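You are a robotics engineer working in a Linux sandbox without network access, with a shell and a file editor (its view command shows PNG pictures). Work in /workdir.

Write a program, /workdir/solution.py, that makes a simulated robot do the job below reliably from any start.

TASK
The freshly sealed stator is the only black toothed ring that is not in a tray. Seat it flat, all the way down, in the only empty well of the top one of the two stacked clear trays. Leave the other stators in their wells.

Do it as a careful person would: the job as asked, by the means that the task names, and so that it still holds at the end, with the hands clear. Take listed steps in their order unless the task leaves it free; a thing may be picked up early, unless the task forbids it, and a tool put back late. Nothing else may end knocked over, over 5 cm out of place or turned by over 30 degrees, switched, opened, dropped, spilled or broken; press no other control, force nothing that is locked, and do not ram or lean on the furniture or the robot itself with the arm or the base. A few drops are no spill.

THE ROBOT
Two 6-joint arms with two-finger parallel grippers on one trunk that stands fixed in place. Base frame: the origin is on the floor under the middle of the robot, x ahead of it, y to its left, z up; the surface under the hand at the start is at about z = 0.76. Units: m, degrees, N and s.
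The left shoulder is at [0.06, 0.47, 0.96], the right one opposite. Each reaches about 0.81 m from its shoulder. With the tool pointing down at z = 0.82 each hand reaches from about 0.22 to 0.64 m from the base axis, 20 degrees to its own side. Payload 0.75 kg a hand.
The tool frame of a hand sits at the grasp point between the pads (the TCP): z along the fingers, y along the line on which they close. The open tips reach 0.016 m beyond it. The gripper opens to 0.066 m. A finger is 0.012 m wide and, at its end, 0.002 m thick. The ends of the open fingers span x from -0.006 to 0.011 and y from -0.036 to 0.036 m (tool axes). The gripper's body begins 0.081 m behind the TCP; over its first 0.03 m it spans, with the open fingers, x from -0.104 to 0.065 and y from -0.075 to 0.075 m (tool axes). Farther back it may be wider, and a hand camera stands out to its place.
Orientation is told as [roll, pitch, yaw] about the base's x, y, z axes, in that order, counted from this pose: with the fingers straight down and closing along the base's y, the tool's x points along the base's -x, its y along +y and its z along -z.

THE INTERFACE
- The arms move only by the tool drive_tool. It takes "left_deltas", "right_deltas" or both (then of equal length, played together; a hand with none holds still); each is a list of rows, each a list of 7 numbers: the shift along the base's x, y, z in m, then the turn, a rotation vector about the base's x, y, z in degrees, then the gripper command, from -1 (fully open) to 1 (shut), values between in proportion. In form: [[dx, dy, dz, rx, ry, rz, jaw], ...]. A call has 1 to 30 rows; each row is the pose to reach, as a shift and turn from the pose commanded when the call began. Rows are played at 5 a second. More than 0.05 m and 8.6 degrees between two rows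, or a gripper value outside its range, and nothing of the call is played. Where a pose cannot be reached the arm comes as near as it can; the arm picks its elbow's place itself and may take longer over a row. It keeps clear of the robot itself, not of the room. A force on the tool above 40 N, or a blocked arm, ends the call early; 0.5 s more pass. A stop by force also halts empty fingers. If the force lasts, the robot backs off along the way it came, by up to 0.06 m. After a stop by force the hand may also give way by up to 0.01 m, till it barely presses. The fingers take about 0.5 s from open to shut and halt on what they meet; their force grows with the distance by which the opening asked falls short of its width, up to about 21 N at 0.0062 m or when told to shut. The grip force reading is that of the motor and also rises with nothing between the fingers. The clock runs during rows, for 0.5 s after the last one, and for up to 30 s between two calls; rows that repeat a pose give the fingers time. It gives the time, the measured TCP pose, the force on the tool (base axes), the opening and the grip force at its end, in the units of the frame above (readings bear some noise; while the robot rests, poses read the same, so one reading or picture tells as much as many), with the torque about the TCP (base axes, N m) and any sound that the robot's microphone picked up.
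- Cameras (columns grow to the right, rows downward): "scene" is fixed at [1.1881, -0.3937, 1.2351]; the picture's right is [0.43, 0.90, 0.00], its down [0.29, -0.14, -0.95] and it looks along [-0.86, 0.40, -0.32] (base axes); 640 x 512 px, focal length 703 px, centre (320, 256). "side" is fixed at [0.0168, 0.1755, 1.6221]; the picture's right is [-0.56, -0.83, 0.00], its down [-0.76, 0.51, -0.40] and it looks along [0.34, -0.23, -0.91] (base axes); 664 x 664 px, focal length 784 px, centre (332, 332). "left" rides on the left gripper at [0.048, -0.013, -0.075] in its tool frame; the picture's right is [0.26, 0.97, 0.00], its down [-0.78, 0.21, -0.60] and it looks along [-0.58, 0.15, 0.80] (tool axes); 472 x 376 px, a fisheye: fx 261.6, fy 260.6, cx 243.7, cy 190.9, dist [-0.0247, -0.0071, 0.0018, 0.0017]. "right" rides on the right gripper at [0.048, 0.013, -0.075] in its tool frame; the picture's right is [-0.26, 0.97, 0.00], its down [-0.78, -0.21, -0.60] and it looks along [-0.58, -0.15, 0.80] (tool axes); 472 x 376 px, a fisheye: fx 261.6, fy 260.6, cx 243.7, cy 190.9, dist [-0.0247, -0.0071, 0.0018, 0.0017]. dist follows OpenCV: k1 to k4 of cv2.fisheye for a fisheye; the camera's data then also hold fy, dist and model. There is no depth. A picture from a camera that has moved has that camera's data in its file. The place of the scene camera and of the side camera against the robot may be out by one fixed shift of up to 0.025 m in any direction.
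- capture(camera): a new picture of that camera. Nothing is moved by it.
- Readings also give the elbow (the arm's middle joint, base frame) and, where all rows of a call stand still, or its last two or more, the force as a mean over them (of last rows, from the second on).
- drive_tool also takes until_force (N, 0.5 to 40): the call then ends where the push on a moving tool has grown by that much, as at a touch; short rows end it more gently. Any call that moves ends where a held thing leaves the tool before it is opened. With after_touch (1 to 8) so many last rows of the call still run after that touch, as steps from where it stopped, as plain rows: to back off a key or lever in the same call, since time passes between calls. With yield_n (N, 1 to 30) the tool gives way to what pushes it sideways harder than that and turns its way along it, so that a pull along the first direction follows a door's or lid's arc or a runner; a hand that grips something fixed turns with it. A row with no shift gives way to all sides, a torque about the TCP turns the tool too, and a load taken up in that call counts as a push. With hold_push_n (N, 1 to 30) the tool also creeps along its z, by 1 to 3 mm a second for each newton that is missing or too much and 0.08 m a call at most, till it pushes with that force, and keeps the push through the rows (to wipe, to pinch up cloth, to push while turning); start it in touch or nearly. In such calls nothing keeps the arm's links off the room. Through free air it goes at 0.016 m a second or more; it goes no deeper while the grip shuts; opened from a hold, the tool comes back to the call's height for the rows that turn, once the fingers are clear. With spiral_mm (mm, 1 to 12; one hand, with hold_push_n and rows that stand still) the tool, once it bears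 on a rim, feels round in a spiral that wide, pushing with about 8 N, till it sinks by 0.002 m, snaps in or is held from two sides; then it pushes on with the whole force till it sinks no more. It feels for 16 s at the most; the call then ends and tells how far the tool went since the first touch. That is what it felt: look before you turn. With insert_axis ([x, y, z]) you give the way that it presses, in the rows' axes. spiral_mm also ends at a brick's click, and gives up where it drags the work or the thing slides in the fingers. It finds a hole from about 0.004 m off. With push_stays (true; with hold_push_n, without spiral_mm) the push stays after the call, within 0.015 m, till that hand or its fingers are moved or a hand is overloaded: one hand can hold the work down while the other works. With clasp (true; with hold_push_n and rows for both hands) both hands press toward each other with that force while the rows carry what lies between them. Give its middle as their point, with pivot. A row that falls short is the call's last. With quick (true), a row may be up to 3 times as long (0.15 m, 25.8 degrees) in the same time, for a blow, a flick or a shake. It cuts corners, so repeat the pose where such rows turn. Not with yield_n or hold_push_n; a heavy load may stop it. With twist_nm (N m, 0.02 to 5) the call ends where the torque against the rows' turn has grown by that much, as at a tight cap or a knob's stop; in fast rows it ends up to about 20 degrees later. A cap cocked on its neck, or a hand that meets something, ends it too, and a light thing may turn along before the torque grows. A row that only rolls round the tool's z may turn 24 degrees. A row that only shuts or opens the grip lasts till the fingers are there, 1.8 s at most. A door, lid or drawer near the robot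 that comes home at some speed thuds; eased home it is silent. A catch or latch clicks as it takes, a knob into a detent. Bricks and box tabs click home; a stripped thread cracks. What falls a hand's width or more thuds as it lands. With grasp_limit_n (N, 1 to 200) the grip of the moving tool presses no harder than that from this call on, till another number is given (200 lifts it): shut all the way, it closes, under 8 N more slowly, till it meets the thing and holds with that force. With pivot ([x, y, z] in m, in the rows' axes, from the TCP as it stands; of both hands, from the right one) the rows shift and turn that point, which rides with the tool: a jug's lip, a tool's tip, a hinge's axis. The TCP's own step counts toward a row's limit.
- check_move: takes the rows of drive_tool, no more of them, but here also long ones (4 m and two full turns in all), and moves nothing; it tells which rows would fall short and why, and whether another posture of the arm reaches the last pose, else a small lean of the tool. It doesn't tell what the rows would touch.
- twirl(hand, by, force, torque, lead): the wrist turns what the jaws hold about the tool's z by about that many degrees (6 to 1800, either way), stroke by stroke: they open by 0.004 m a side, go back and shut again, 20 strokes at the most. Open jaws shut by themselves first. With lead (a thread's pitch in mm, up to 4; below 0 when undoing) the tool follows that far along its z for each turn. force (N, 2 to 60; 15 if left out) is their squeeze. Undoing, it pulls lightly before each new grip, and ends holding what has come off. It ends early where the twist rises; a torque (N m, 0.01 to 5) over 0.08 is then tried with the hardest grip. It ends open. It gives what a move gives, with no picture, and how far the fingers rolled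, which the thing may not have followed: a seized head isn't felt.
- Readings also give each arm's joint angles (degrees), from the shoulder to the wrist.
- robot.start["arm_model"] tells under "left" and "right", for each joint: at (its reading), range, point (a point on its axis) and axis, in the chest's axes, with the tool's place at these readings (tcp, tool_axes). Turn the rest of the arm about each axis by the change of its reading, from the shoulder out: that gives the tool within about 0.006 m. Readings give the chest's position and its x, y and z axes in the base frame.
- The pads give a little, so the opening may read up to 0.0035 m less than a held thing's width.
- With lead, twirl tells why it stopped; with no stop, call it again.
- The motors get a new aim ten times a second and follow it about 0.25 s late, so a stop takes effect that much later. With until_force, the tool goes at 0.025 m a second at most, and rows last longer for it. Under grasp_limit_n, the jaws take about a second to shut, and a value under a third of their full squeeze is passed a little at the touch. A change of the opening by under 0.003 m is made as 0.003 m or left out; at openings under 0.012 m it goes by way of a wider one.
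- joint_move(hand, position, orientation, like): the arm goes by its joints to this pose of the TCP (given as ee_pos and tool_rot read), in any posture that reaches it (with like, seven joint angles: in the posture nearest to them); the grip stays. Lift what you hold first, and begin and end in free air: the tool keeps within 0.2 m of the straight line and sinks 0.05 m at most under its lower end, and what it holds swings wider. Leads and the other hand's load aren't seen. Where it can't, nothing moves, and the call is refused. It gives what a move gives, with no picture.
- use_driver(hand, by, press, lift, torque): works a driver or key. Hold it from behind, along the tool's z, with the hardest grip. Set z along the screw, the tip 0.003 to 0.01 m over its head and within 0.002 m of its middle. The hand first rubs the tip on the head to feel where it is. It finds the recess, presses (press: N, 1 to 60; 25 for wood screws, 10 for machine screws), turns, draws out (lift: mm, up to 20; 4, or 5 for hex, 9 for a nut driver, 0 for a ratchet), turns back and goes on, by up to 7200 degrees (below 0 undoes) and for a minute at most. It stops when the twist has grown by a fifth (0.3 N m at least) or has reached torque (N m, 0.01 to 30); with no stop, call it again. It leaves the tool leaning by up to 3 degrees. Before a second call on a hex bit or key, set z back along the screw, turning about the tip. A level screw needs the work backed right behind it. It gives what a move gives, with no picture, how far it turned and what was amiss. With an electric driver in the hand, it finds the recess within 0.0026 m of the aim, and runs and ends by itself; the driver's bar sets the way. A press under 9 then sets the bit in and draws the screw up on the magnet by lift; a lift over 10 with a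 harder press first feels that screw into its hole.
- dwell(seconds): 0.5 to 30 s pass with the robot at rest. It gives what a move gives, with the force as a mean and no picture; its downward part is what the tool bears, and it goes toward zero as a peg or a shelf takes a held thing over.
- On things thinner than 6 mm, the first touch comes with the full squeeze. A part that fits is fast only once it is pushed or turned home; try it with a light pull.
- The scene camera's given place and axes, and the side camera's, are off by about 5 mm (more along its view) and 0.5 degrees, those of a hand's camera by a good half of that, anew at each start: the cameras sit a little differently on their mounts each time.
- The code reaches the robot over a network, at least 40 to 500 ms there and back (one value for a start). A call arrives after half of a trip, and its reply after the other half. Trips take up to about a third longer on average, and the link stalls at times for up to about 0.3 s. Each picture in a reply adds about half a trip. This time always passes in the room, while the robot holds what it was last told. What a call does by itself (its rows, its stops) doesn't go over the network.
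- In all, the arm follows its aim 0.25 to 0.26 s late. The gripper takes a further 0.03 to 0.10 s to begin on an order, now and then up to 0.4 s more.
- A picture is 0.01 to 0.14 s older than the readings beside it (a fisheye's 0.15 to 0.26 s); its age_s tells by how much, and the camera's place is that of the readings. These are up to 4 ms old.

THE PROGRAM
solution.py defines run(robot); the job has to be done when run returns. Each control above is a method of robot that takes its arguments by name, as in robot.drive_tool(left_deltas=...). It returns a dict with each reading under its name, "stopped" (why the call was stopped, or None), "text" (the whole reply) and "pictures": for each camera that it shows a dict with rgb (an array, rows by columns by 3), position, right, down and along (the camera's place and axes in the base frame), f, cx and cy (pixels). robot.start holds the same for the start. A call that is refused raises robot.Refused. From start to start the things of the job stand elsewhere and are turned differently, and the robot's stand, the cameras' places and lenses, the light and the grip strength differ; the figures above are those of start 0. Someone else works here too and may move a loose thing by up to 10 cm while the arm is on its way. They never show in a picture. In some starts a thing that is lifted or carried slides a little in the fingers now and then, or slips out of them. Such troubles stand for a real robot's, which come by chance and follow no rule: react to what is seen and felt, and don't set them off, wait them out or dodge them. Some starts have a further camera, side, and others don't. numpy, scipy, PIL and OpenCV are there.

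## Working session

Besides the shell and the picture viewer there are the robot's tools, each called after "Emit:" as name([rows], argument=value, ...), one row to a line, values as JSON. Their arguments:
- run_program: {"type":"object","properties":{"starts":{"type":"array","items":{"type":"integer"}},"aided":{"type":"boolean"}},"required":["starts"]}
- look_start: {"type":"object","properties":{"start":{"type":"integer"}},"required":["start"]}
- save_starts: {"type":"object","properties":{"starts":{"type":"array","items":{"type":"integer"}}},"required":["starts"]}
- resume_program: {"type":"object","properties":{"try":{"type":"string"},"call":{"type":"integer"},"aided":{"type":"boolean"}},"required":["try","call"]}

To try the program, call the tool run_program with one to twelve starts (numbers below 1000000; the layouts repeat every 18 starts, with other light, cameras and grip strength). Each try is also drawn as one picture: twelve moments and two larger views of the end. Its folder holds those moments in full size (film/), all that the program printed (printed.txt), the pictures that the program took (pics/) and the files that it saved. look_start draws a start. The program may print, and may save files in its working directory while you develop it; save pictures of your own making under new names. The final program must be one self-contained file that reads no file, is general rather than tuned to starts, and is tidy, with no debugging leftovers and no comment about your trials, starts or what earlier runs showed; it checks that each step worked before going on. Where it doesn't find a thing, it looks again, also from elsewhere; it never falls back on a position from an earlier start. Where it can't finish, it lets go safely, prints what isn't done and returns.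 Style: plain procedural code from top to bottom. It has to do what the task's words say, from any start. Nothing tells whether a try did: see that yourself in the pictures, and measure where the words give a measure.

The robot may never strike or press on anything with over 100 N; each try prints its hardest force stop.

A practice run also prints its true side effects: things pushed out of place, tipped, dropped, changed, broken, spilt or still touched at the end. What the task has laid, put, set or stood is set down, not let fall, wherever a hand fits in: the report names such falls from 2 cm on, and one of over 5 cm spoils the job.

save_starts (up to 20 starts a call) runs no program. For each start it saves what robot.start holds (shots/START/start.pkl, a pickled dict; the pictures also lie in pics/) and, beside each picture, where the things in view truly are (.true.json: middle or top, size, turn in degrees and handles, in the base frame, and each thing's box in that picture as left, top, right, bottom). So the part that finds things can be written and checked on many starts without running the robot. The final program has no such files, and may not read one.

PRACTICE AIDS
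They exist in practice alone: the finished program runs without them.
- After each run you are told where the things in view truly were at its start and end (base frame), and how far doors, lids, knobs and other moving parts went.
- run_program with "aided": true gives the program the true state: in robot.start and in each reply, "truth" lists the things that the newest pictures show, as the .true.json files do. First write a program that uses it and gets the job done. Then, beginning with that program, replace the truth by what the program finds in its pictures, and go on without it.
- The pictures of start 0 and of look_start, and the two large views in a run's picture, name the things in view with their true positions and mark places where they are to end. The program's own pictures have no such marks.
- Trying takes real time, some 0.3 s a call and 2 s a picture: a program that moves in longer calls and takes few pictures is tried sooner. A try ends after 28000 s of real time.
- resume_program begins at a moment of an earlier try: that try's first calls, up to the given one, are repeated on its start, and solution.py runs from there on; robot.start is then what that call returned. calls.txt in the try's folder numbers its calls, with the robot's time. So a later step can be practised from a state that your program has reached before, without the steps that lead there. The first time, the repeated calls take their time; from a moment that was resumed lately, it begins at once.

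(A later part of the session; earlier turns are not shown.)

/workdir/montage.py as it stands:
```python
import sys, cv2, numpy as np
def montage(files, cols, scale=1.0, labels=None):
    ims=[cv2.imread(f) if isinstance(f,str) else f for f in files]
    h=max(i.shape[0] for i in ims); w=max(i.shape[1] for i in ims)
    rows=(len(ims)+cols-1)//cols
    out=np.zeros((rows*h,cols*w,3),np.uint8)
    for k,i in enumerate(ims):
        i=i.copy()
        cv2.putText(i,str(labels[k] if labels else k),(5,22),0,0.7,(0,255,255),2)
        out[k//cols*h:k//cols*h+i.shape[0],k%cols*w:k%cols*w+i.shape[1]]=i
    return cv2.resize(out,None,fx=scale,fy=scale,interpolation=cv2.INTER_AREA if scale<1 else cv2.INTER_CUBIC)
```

View /workdir/tmp/m_side.png

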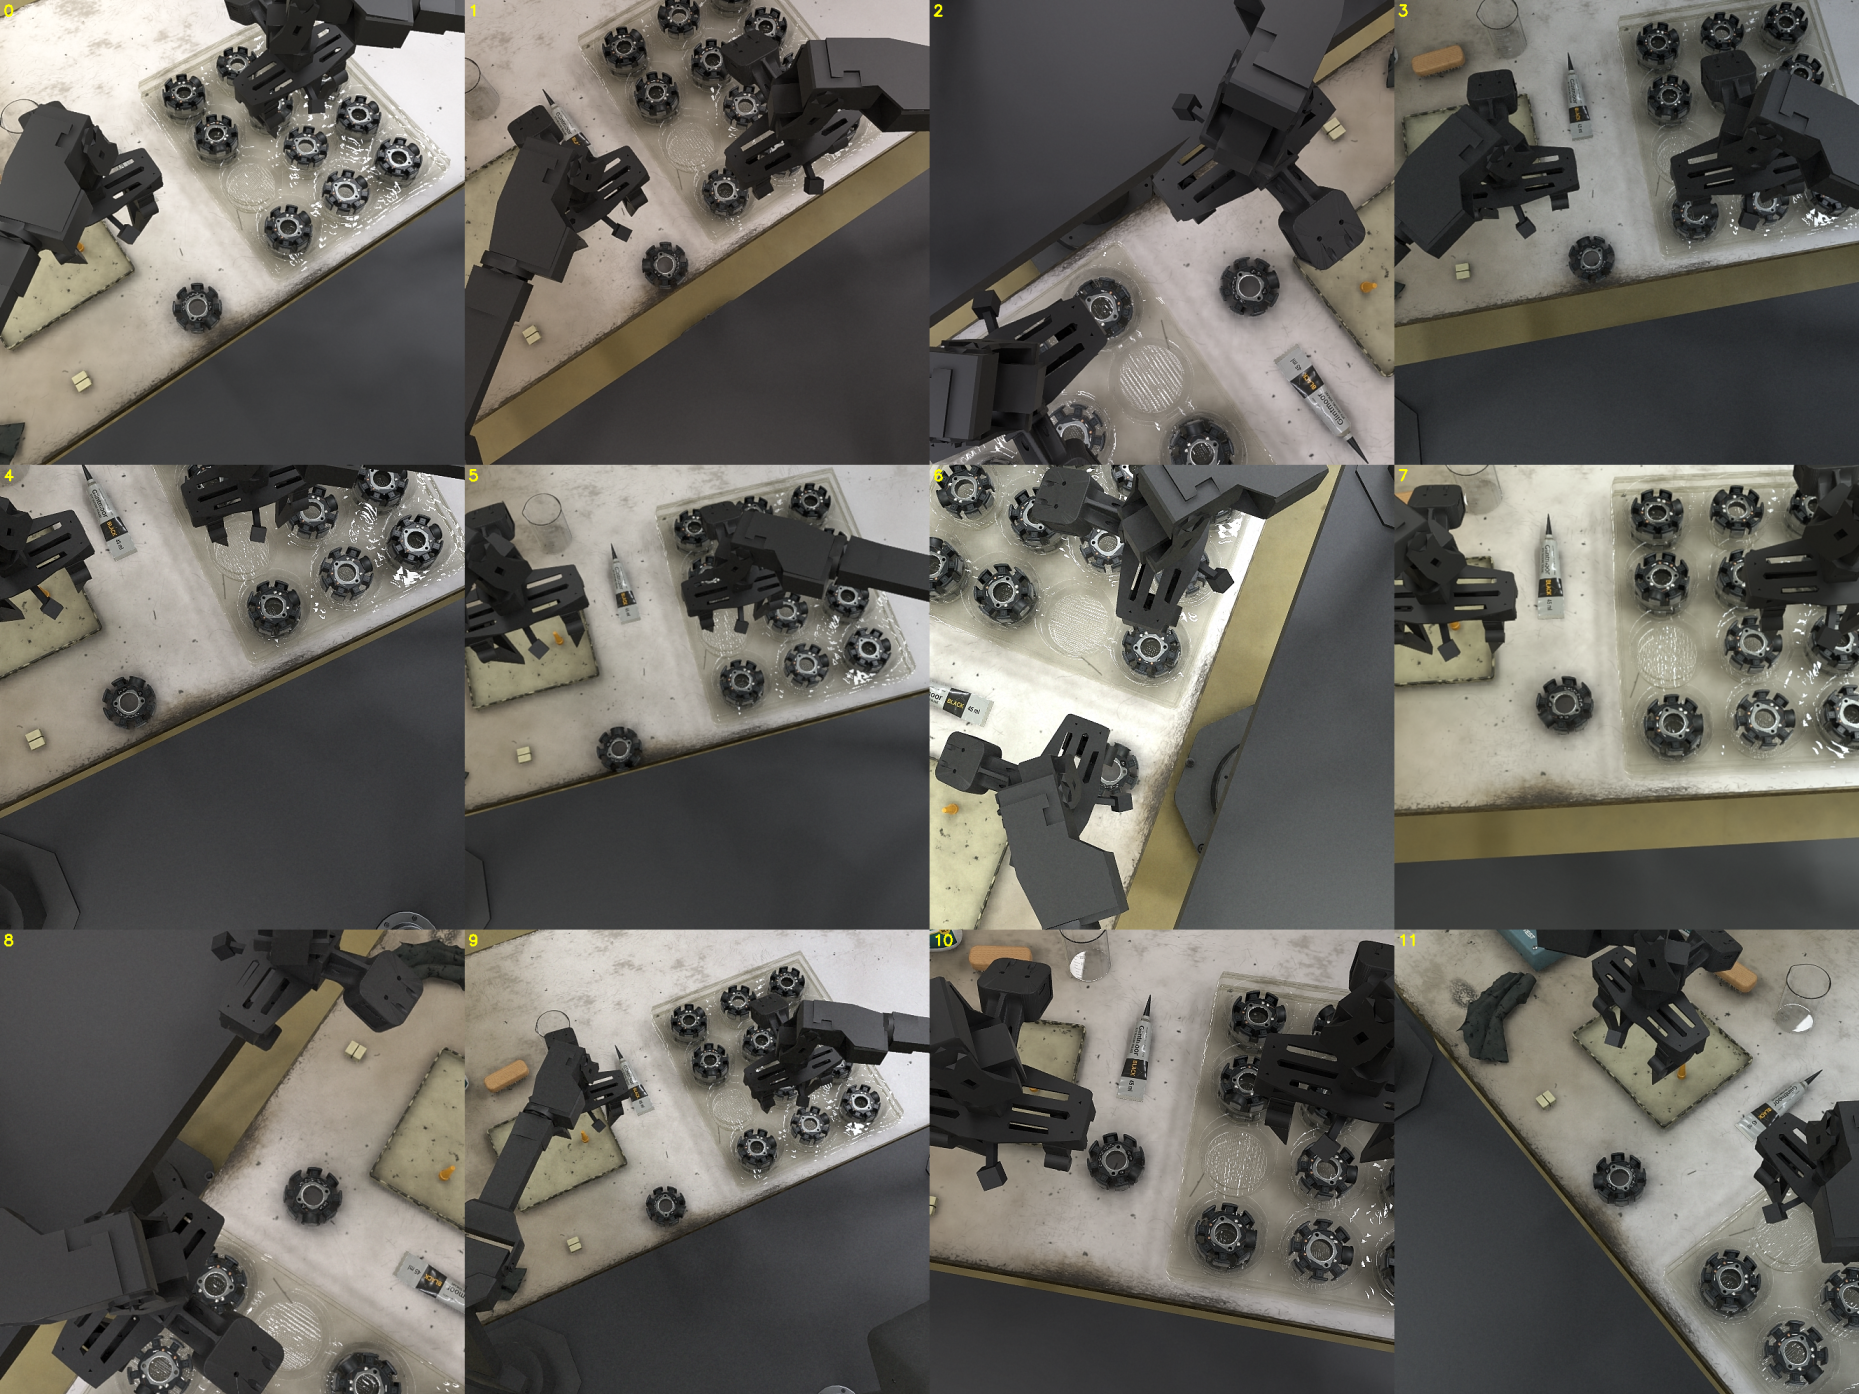

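View /workdir/tmp/z.png

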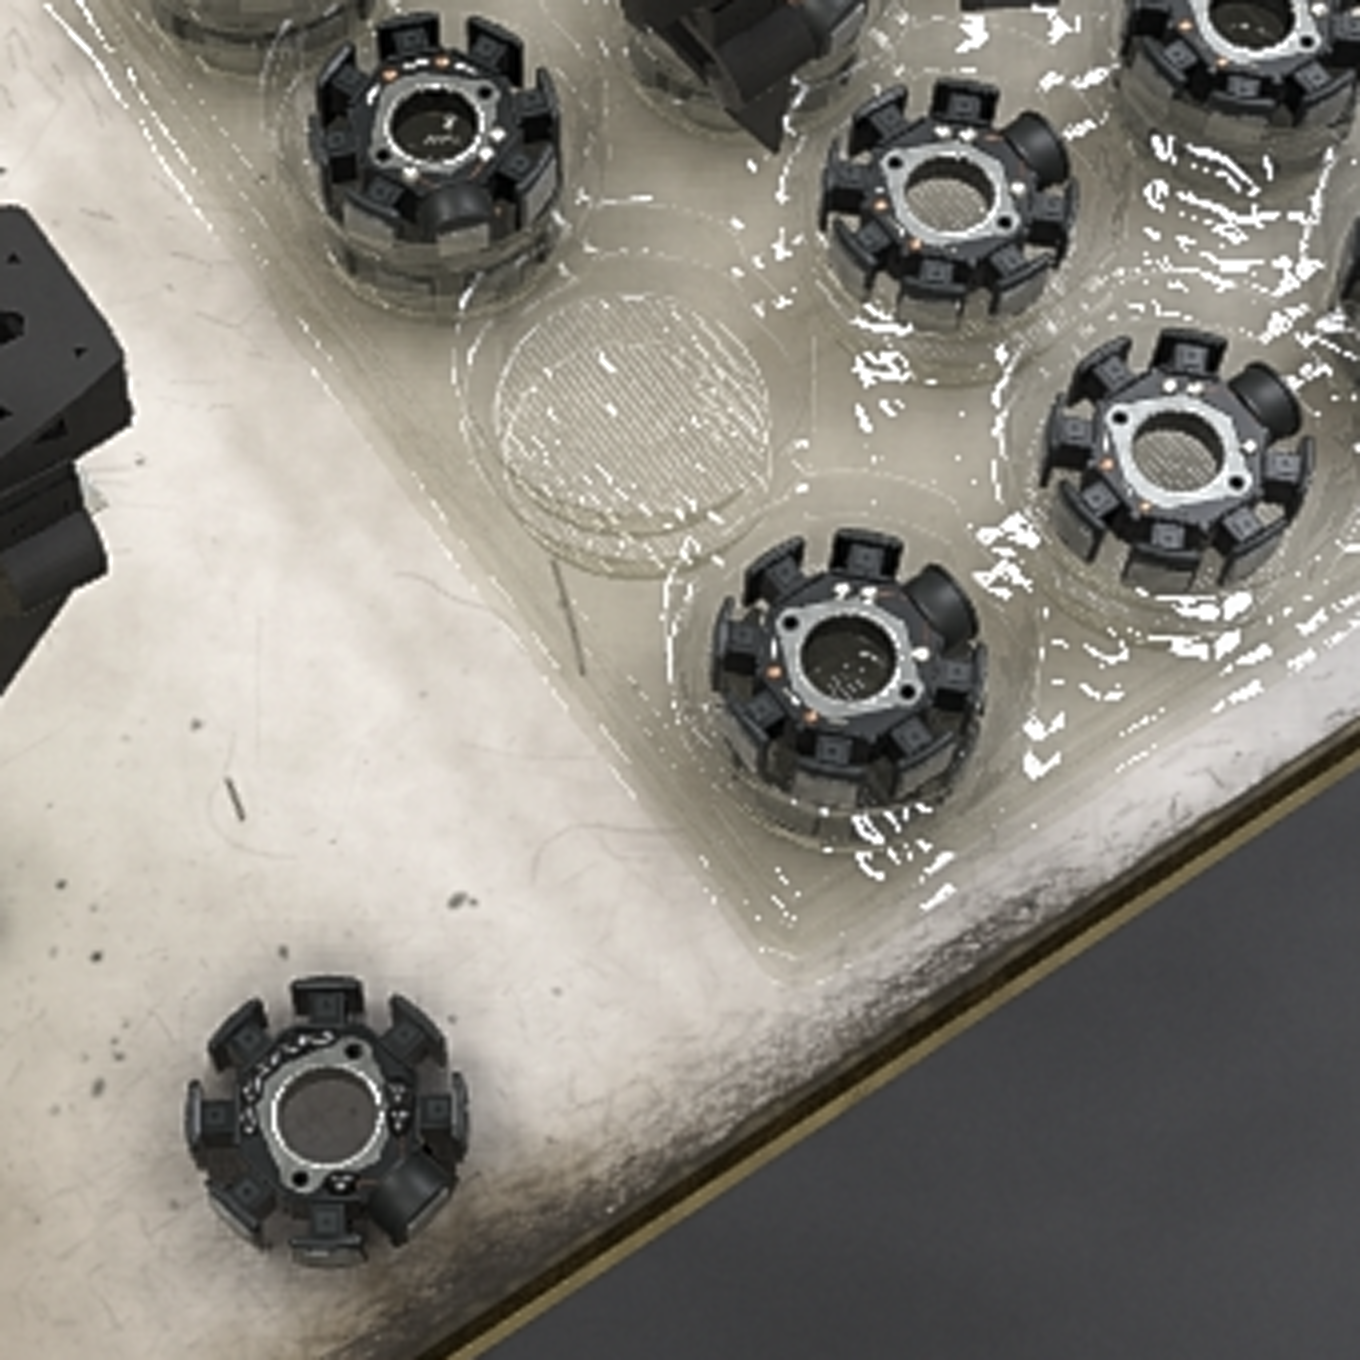

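View /workdir/tmp/m_scene.png

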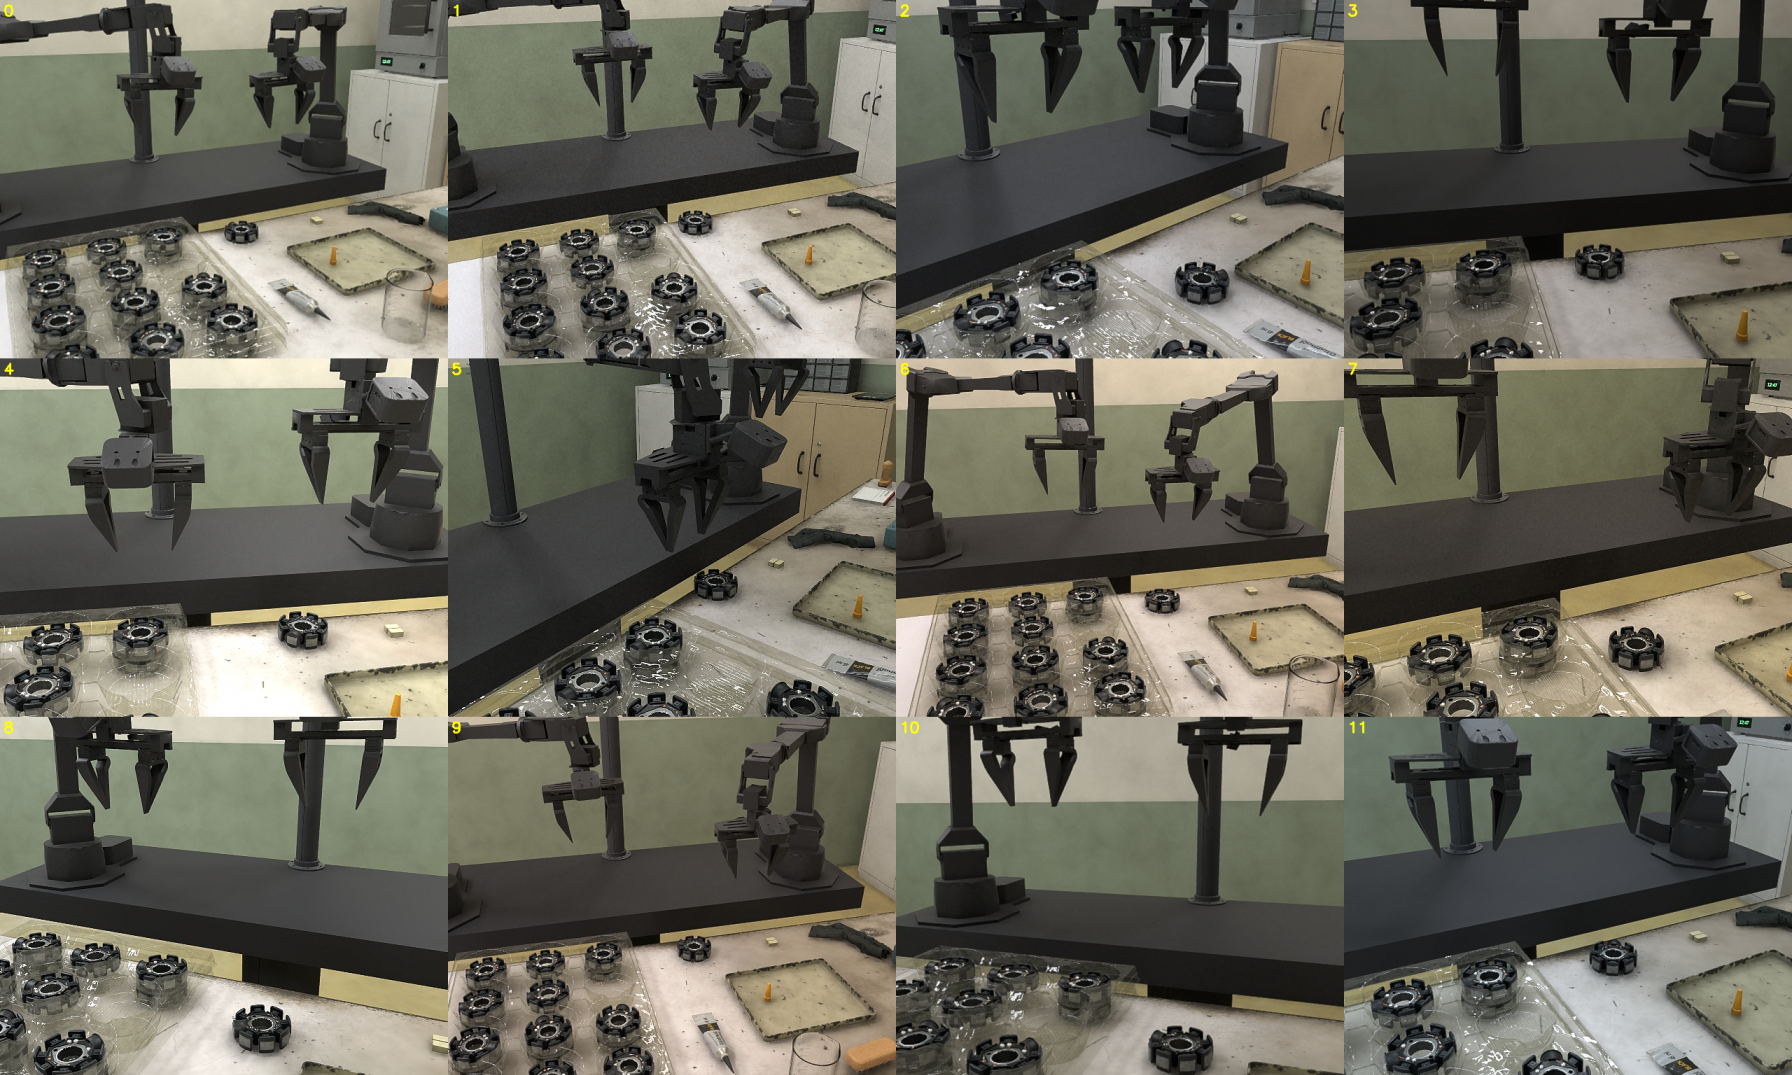

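View /workdir/tmp/m_left.png

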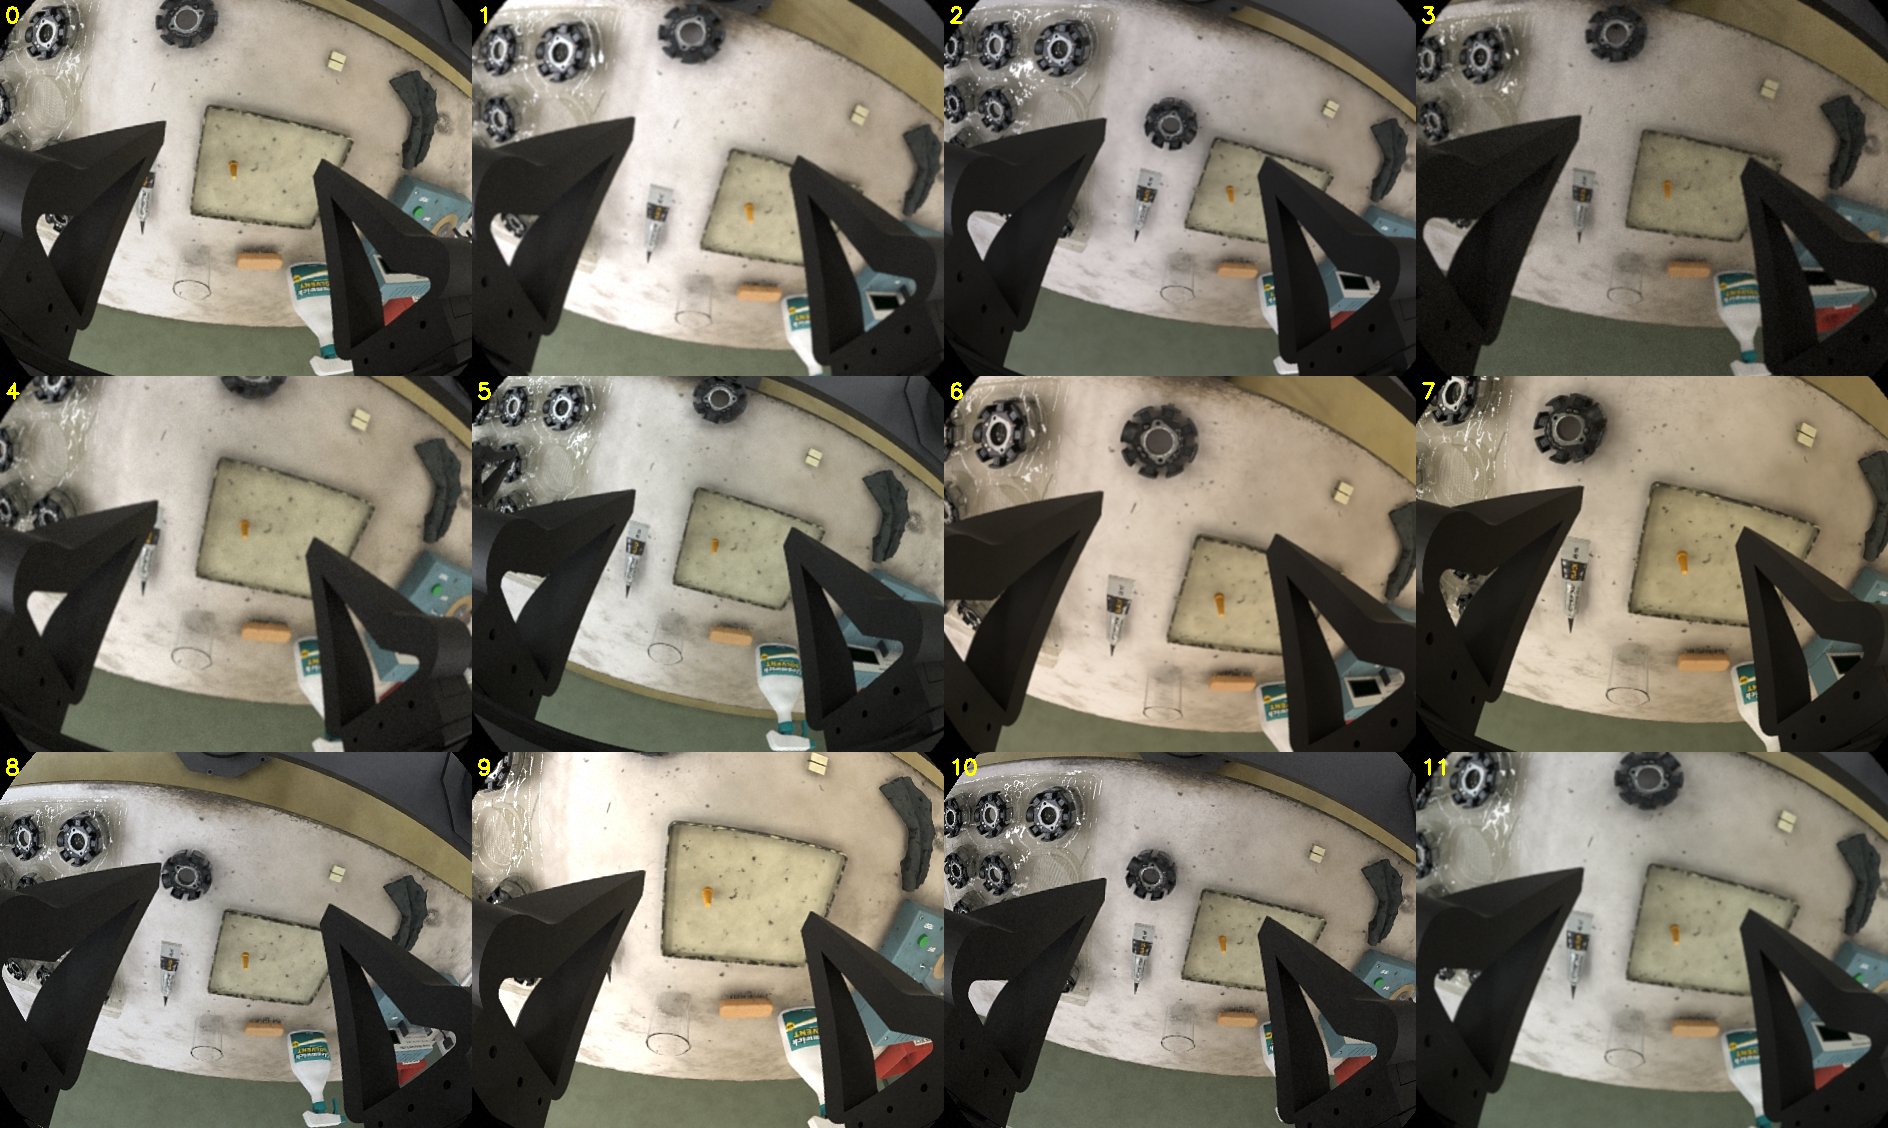

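```bash
cd /workdir; cat > solution.py <<'E'
import numpy as np, pickle
from scipy.spatial.transform import Rotation as Rot

def run(robot):
    log=[]
    s=robot.start
    print(s.keys())
    print(s['truth'] if 'truth' in s else None)
    cmd={h:[np.array(s[h+'_ee_pos']),Rot.from_euler('xyz',s[h+'_tool_rot'],degrees=True)] for h in ('left','right')}
    def go(h,p,rpy,jaw=-1,**k):
        p=np.array(p,float);R=Rot.from_euler('xyz',rpy,degrees=True)
        d=p-cmd[h][0]; w=(R*cmd[h][1].inv()).as_rotvec(degrees=True)
        n=int(max(np.ceil(np.linalg.norm(d)/0.025),np.ceil(np.linalg.norm(w)/6),2))
        rows=[list(d*(i+1)/n)+list(w*(i+1)/n)+[jaw] for i in range(n)]
        rows+= [rows[-1]]*2
        r=robot.drive_tool(**{h+'_deltas':rows},**k)
        cmd[h]=[p,R]
        print(h,p.round(4),rpy,'->',r[h+'_ee_pos'],r[h+'_tool_rot'],r[h+'_force'],r['stopped'],list(r['pictures']))
        return r
    def snap(c):
        r=robot.capture(camera=c); log.append(r); return r
    T=s['truth']
    T=T['things'] if isinstance(T,dict) else T
    st=np.array([t for t in T if t['name']=='sealed stator'][0]['centre'])
    we=np.array([t for t in T if 'empty' in t['name']][0]['top'])
    r=go('right',[0.33,-0.3,1.05],[0,0,0]); print(r['text'])
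    for z in (0.95,0.88,0.83,0.81):
        go('left',[st[0],st[1],z],[0,0,0]); r=snap('left')
    print(r['text'],r.keys())
    snap('scene');snap('side')
    go('left',[st[0],st[1],0.81],[0,0,0],jaw=1); snap('left')
    go('left',[st[0],st[1],0.81],[0,0,0],jaw=0); snap('left')
    go('left',[st[0]-0.02,st[1],0.82],[0,20,0]); snap('left')
    go('left',[st[0]-0.04,st[1],0.83],[0,20,0]); snap('left')
    go('left',[st[0]-0.0,st[1],0.83],[0,-20,0]); snap('left')
    go('left',[st[0],st[1],0.95],[0,0,0]); snap('left')
    for z in (1.05,0.98,0.92,0.87,0.85):
        go('left',[we[0],we[1],z],[0,0,0]); snap('left')
    snap('scene');snap('side')
    go('left',[we[0]-0.02,we[1],0.87],[0,20,0]); snap('left')
    go('left',[we[0],we[1],1.0],[0,0,0])
    pickle.dump(log,open('log.pkl','wb'))
E
```

```text
(no output)
```

Emit:
run_program(starts=[2], aided=true)

```text
start 2: the program ran to its end; ended at 37 s after 38 calls; force stops 0; side effects: none; picture: runs/002_start2/film.png
truly, at the start (base frame, m): sealed stator middle [0.378, 0.071, 0.773], turned 70.0 degrees; upper tray empty well top [0.4, -0.104, 0.789], turned -90.0 degrees; bare stator middle [0.29, -0.225, 0.802], turned -90.0 degrees; bare stator middle [0.29, -0.104, 0.802], turned -90.0 degrees; bare stator middle [0.4, -0.223, 0.802], turned -90.0 degrees; bare stator middle [0.288, -0.106, 0.774], turned -109.0 degrees; upper stator tray middle [0.454, -0.225, 0.805], turned -90.0 degrees; bare stator middle [0.29, -0.343, 0.802], turned -90.0 degrees; lower stator tray middle [0.453, -0.226, 0.778], turned -90.0 degrees; bare stator middle [0.4, -0.343, 0.802], turned -90.0 degrees; bare stator middle [0.508, -0.226, 0.802], turned -165.0 degrees; bare stator middle [0.51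, -0.105, 0.802], turned 160.0 degrees; bare stator middle [0.289, -0.346, 0.774], turned 165.0 degrees; bare stator middle [0.399, -0.346, 0.774], turned -144.0 degrees; bare stator middle [0.509, -0.225, 0.774], turned 130.0 degrees; bare stator middle [0.508, -0.105, 0.774], turned -7.0 degrees
truly, at the end (base frame, m): sealed stator middle [0.371, 0.07, 0.773], turned 63.0 degrees; upper tray empty well top [0.401, -0.107, 0.789], turned -90.0 degrees; bare stator middle [0.291, -0.106, 0.802], turned -90.0 degrees; bare stator middle [0.288, -0.106, 0.774], turned -109.0 degrees; bare stator middle [0.511, -0.107, 0.802], turned 160.0 degrees; bare stator middle [0.508, -0.106, 0.774], turned -7.0 degrees; sealant tube middle [0.562, 0.06, 0.77], turned 0.0 degrees; nozzle cap middle [0.47, 0.2, 0.784], turned -90.0 degrees; bare stator middle [0.291, -0.345, 0.802], turned -90.0 degrees; bare stator middle [0.401, -0.225, 0.802], turned -90.0 degrees; bare stator middle [0.291, -0.227, 0.802], turned -90.0 degrees; bare stator middle [0.401, -0.345, 0.802], turned -90.0 degrees; upper stator tray middle [0.455, -0.227, 0.805], turned -90.0 degrees; lower stator tray middle [0.453, -0.226, 0.778], turned -90.0 degrees; bare stator middle [0.289, -0.346, 0.774], turned 165.0 degrees; bare stator middle [0.399, -0.346, 0.774], turned -144.0 degrees

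left_joint angles: [60.7, 18.2, 0.0, 65.9, 0.0, 96.6, 60.6]
left_elbow: [0.134, 0.339, 1.2261]
right_ee_pos: [0.3298, -0.2991, 1.0481]
right_tool_rot: [-0.2, 0.7, -0.1]
right_force: [12.4, 8.8, 6.3]
right_mean force: [11.8, 7.98, 6.22]
right_wrist_torque: [-0.23, 0.39, -0.06]
right_finger_gap: 0.0659
right_finger_force: 0.0
right_joint angles: [32.2, -7.0, 0.0, 100.3, 0.2, 87.4, 32.3]
right_elbow: [0.0791, -0.4579, 1.2651]
right joints allow a turn about the tool's z of: [140.0, -200.0]
chest position: [0.0001, -0.0, 0.9601]
chest axes: [[1.0, 0.0, 0.0], [0.0, 1.0, 0.0], [0.0, 0.0, 1.0]]
left [0.378 0.071 0.95 ] [0, 0, 0] -> [0.3733, 0.0724, 0.9513] [0.0, 0.1, -0.3] [-12.0, 14.8, -2.3] None []
left [0.378 0.071 0.88 ] [0, 0, 0] -> [0.3759, 0.0721, 0.8858] [-0.5, -0.3, -0.3] [1.8, -2.6, 5.0] None []
left [0.378 0.071 0.83 ] [0, 0, 0] -> [0.3758, 0.0729, 0.8373] [-0.6, -0.3, -0.3] [1.1, -3.1, 5.4] None []
left [0.378 0.071 0.81 ] [0, 0, 0] -> [0.3757, 0.0729, 0.8169] [-0.6, -0.3, -0.3] [1.2, -3.1, 6.1] None []
taken dict_keys(['stopped', 'text', 'taken', 'truth', 'pictures'])
left [0.378 0.071 0.81 ] [0, 0, 0] -> [0.376, 0.0737, 0.8157] [-0.5, -0.3, -0.3] [-1.8, 2.2, 3.4] None []
left [0.378 0.071 0.81 ] [0, 0, 0] -> [0.3757, 0.0736, 0.8155] [-0.5, -0.2, -0.2] [2.2, -1.3, 0.2] None []
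left [0.358 0.071 0.82 ] [0, 20, 0] -> [0.354, 0.0749, 0.8225] [-0.4, 19.9, 0.0] [-14.8, 15.1, 1.6] None []
left [0.338 0.071 0.83 ] [0, 20, 0] -> [0.3342, 0.0783, 0.8161] [1.0, 21.2, 0.4] [12.7, -13.3, -5.8] None []
left [0.378 0.071 0.83 ] [0, -20, 0] -> [0.3746, 0.0771, 0.817] [1.2, -18.9, -0.7] [10.2, -15.2, -6.3] None []
left [0.378 0.071 0.95 ] [0, 0, 0] -> [0.3748, 0.074, 0.9431] [0.6, 0.6, -0.2] [-0.8, 0.0, -2.5] None []
left [ 0.4   -0.104  1.05 ] [0, 0, 0] -> [0.3872, 0.0122, 0.9851] [-0.3, 0.0, 0.0] [3.2, -1.5, 1.4] None []
left [ 0.4   -0.104  0.98 ] [0, 0, 0] -> [0.3821, 0.0179, 0.896] [1.6, 1.3, 0.0] [-1.1, 3.1, -4.3] None []
left [ 0.4   -0.104  0.92 ] [0, 0, 0] -> [0.3859, 0.0126, 0.8603] [-0.8, -0.4, 0.0] [3.5, -3.2, 6.0] None []
left [ 0.4   -0.104  0.87 ] [0, 0, 0] -> [0.3855, 0.0123, 0.8099] [-0.8, -0.4, 0.0] [3.1, -3.1, 5.7] None []
left [ 0.4   -0.104  0.85 ] [0, 0, 0] -> [0.3875, 0.0095, 0.805] [-1.7, -1.0, -0.6] [1.8, -0.7, 19.4] None []
left [ 0.38  -0.104  0.87 ] [0, 20, 0] -> [0.3622, 0.0135, 0.8058] [-0.3, 19.5, 0.2] [-13.1, 14.5, 1.6] None []
left [ 0.4   -0.104  1.   ] [0, 0, 0] -> [0.385, 0.0141, 0.9111] [1.7, 1.5, 0.2] [5.0, -4.9, -6.3] None []
```

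```bash
cd /workdir; ls runs/002_start2 runs/002_start2/pics; cat runs/002_start2/calls.txt | cut -c1-200 | head -40; head -c 1500 runs/002_start2/printed.txt; python3 -c "
from montage import *
import glob
f=sorted(glob.glob('runs/002_start2/pics/*left.png'))
cv2.imwrite('tmp/m.png',montage(f[1:10],3,1.4,[x[-12:] for x in f[1:10]]))
"
```

```text
runs/002_start2:
calls.txt
film
film.png
log.pkl
pics
printed.txt
solution.py

runs/002_start2/pics:
000_left.json
000_left.png
000_right.json
000_right.png
000_scene.json
000_scene.png
000_side.json
000_side.png
003_left.json
003_left.png
006_left.json
006_left.png
008_left.json
008_left.png
010_left.json
010_left.png
011_scene.json
011_scene.png
012_side.json
012_side.png
014_left.json
014_left.png
017_left.json
017_left.png
019_left.json
019_left.png
021_left.json
021_left.png
024_left.json
024_left.png
026_left.json
026_left.png
028_left.json
028_left.png
031_left.json
031_left.png
033_left.json
033_left.png
035_left.json
035_left.png
038_left.json
038_left.png
039_scene.json
039_scene.png
040_side.json
040_side.png
042_left.json
042_left.png
1 2.2 s drive_tool
2 4.4 s drive_tool
3 4.5 s capture
4 6.2 s drive_tool
5 6.3 s capture
6 8.0 s drive_tool
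7 8.1 s capture
8 9.6 s drive_tool
9 9.7 s capture
10 9.9 s capture
11 10.1 s capture
12 11.9 s drive_tool
13 12.0 s capture
14 14.9 s drive_tool
15 15.0 s capture
16 16.9 s drive_tool
17 17.0 s capture
18 18.6 s drive_tool
19 18.7 s capture
20 21.2 s drive_tool
21 21.3 s capture
22 23.3 s drive_tool
23 23.4 s capture
24 25.0 s drive_tool
25 25.1 s capture
26 26.7 s drive_tool
27 26.8 s capture
28 28.5 s drive_tool
29 28.6 s capture
30 30.3 s drive_tool
31 30.4 s capture
32 31.8 s drive_tool
33 31.9 s capture
34 32.1 s capture
35 32.2 s capture
36 34.1 s drive_tool
37 34.2 s capture
38 36.5 s drive_tool
dict_keys(['stopped', 'text', 'time', 'left_ee_pos', 'left_tool_rot', 'left_force', 'left_wrist_torque', 'left_finger_gap', 'left_finger_force', 'left_joint angles', 'left_elbow', 'right_ee_pos', 'right_tool_rot', 'right_force', 'right_wrist_torque', 'right_finger_gap', 'right_finger_force', 'right_joint angles', 'right_elbow', 'chest position', 'chest axes', 'truth', 'pictures', 'arm_model'])
[{'name': 'sealed stator', 'centre': [0.378, 0.071, 0.773], 'size': [0.08, 0.08, 0.026], 'yaw': 70.0, 'tilt': 0, 'foot_top_z': [0.76, 0.786]}, {'name': 'upper tray empty well', 'top': [0.4, -0.104, 0.789], 'size': [0.086, 0.086], 'yaw': -90.0}, {'name': 'bare stator', 'centre': [0.29, -0.225, 0.802], 'size': [0.08, 0.08, 0.026], 'yaw': -90.0, 'tilt': 0, 'foot_top_z': [0.789, 0.815]}, {'name': 'bare stator', 'centre': [0.29, -0.104, 0.802], 'size': [0.08, 0.08, 0.026], 'yaw': -90.0, 'tilt': 0, 'foot_top_z': [0.789, 0.815]}, {'name': 'bare stator', 'centre': [0.4, -0.223, 0.802], 'size': [0.08, 0.08, 0.026], 'yaw': -90.0, 'tilt': 0, 'foot_top_z': [0.789, 0.815]}, {'name': 'bare stator', 'centre': [0.288, -0.106, 0.774], 'size': [0.08, 0.08, 0.026], 'yaw': -109.0, 'tilt': 0, 'foot_top_z':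 [0.761, 0.787]}, {'name': 'upper stator tray', 'centre': [0.454, -0.225, 0.805], 'size': [0.381, 0.461, 0.036], 'yaw': -90.0, 'tilt': 0, 'foot_top_z': [0.787, 0.823]}, {'name': 'bare stator', 'centre': [0.29, -0.343, 0.802], 'size': [0.08, 0.08, 0.026], 'yaw': -90.0, 'tilt': 0, 'foot_top_z': [0.789, 0.815
```

View /workdir/tmp/m.png

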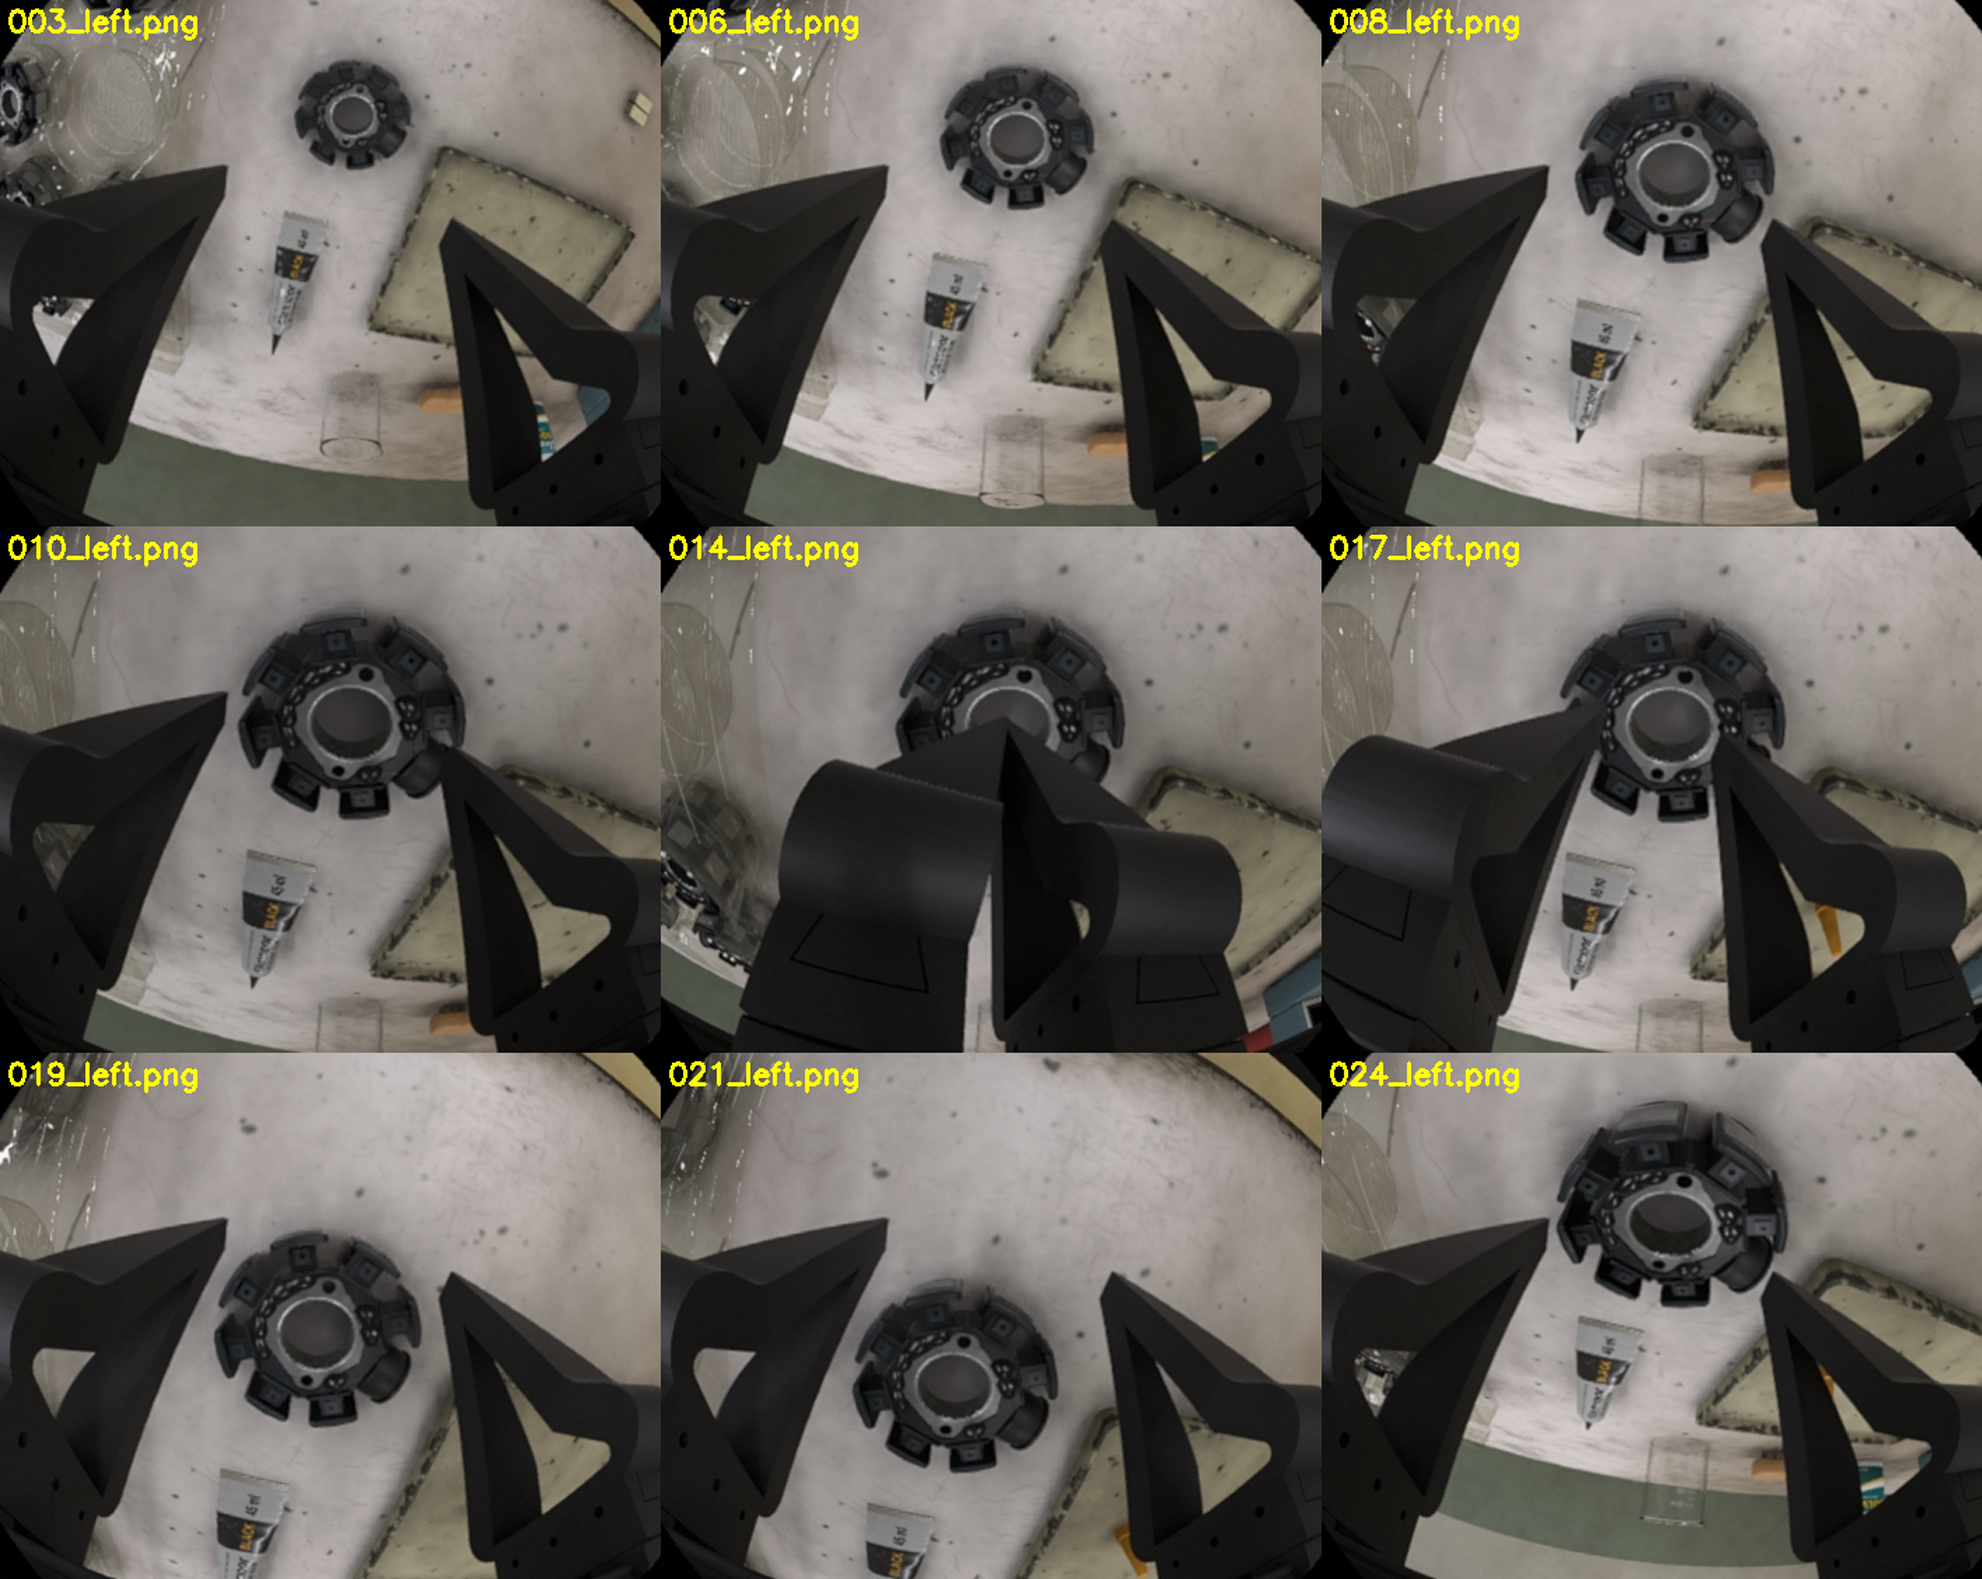

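```bash
cd /workdir; python3 -c "
from montage import *
def crop(f,x,y,r,s):
    i=cv2.imread(f)[y-r:y+r,x-r:x+r].astype(float)/255
    return cv2.resize((i**0.6*255).astype(np.uint8),(s,s),interpolation=cv2.INTER_CUBIC)
d='runs/002_start2/pics/'
cv2.imwrite('tmp/m.png',montage([crop(d+'010_left.png',250,135,95,800),crop(d+'024_left.png',250,110,95,800),crop(d+'021_left.png',210,230,95,800),crop('shots/2/pics/000_scene.png',435,402,50,800)],2,1))
i=cv2.imread(d+'011_scene.png').astype(float)/255
cv2.imwrite('tmp/z.png',cv2.resize((i**0.6*255).astype(np.uint8)[150:512,200:640],None,fx=3,fy=3,interpolation=cv2.INTER_CUBIC))
"
```

```text
(no output)
```

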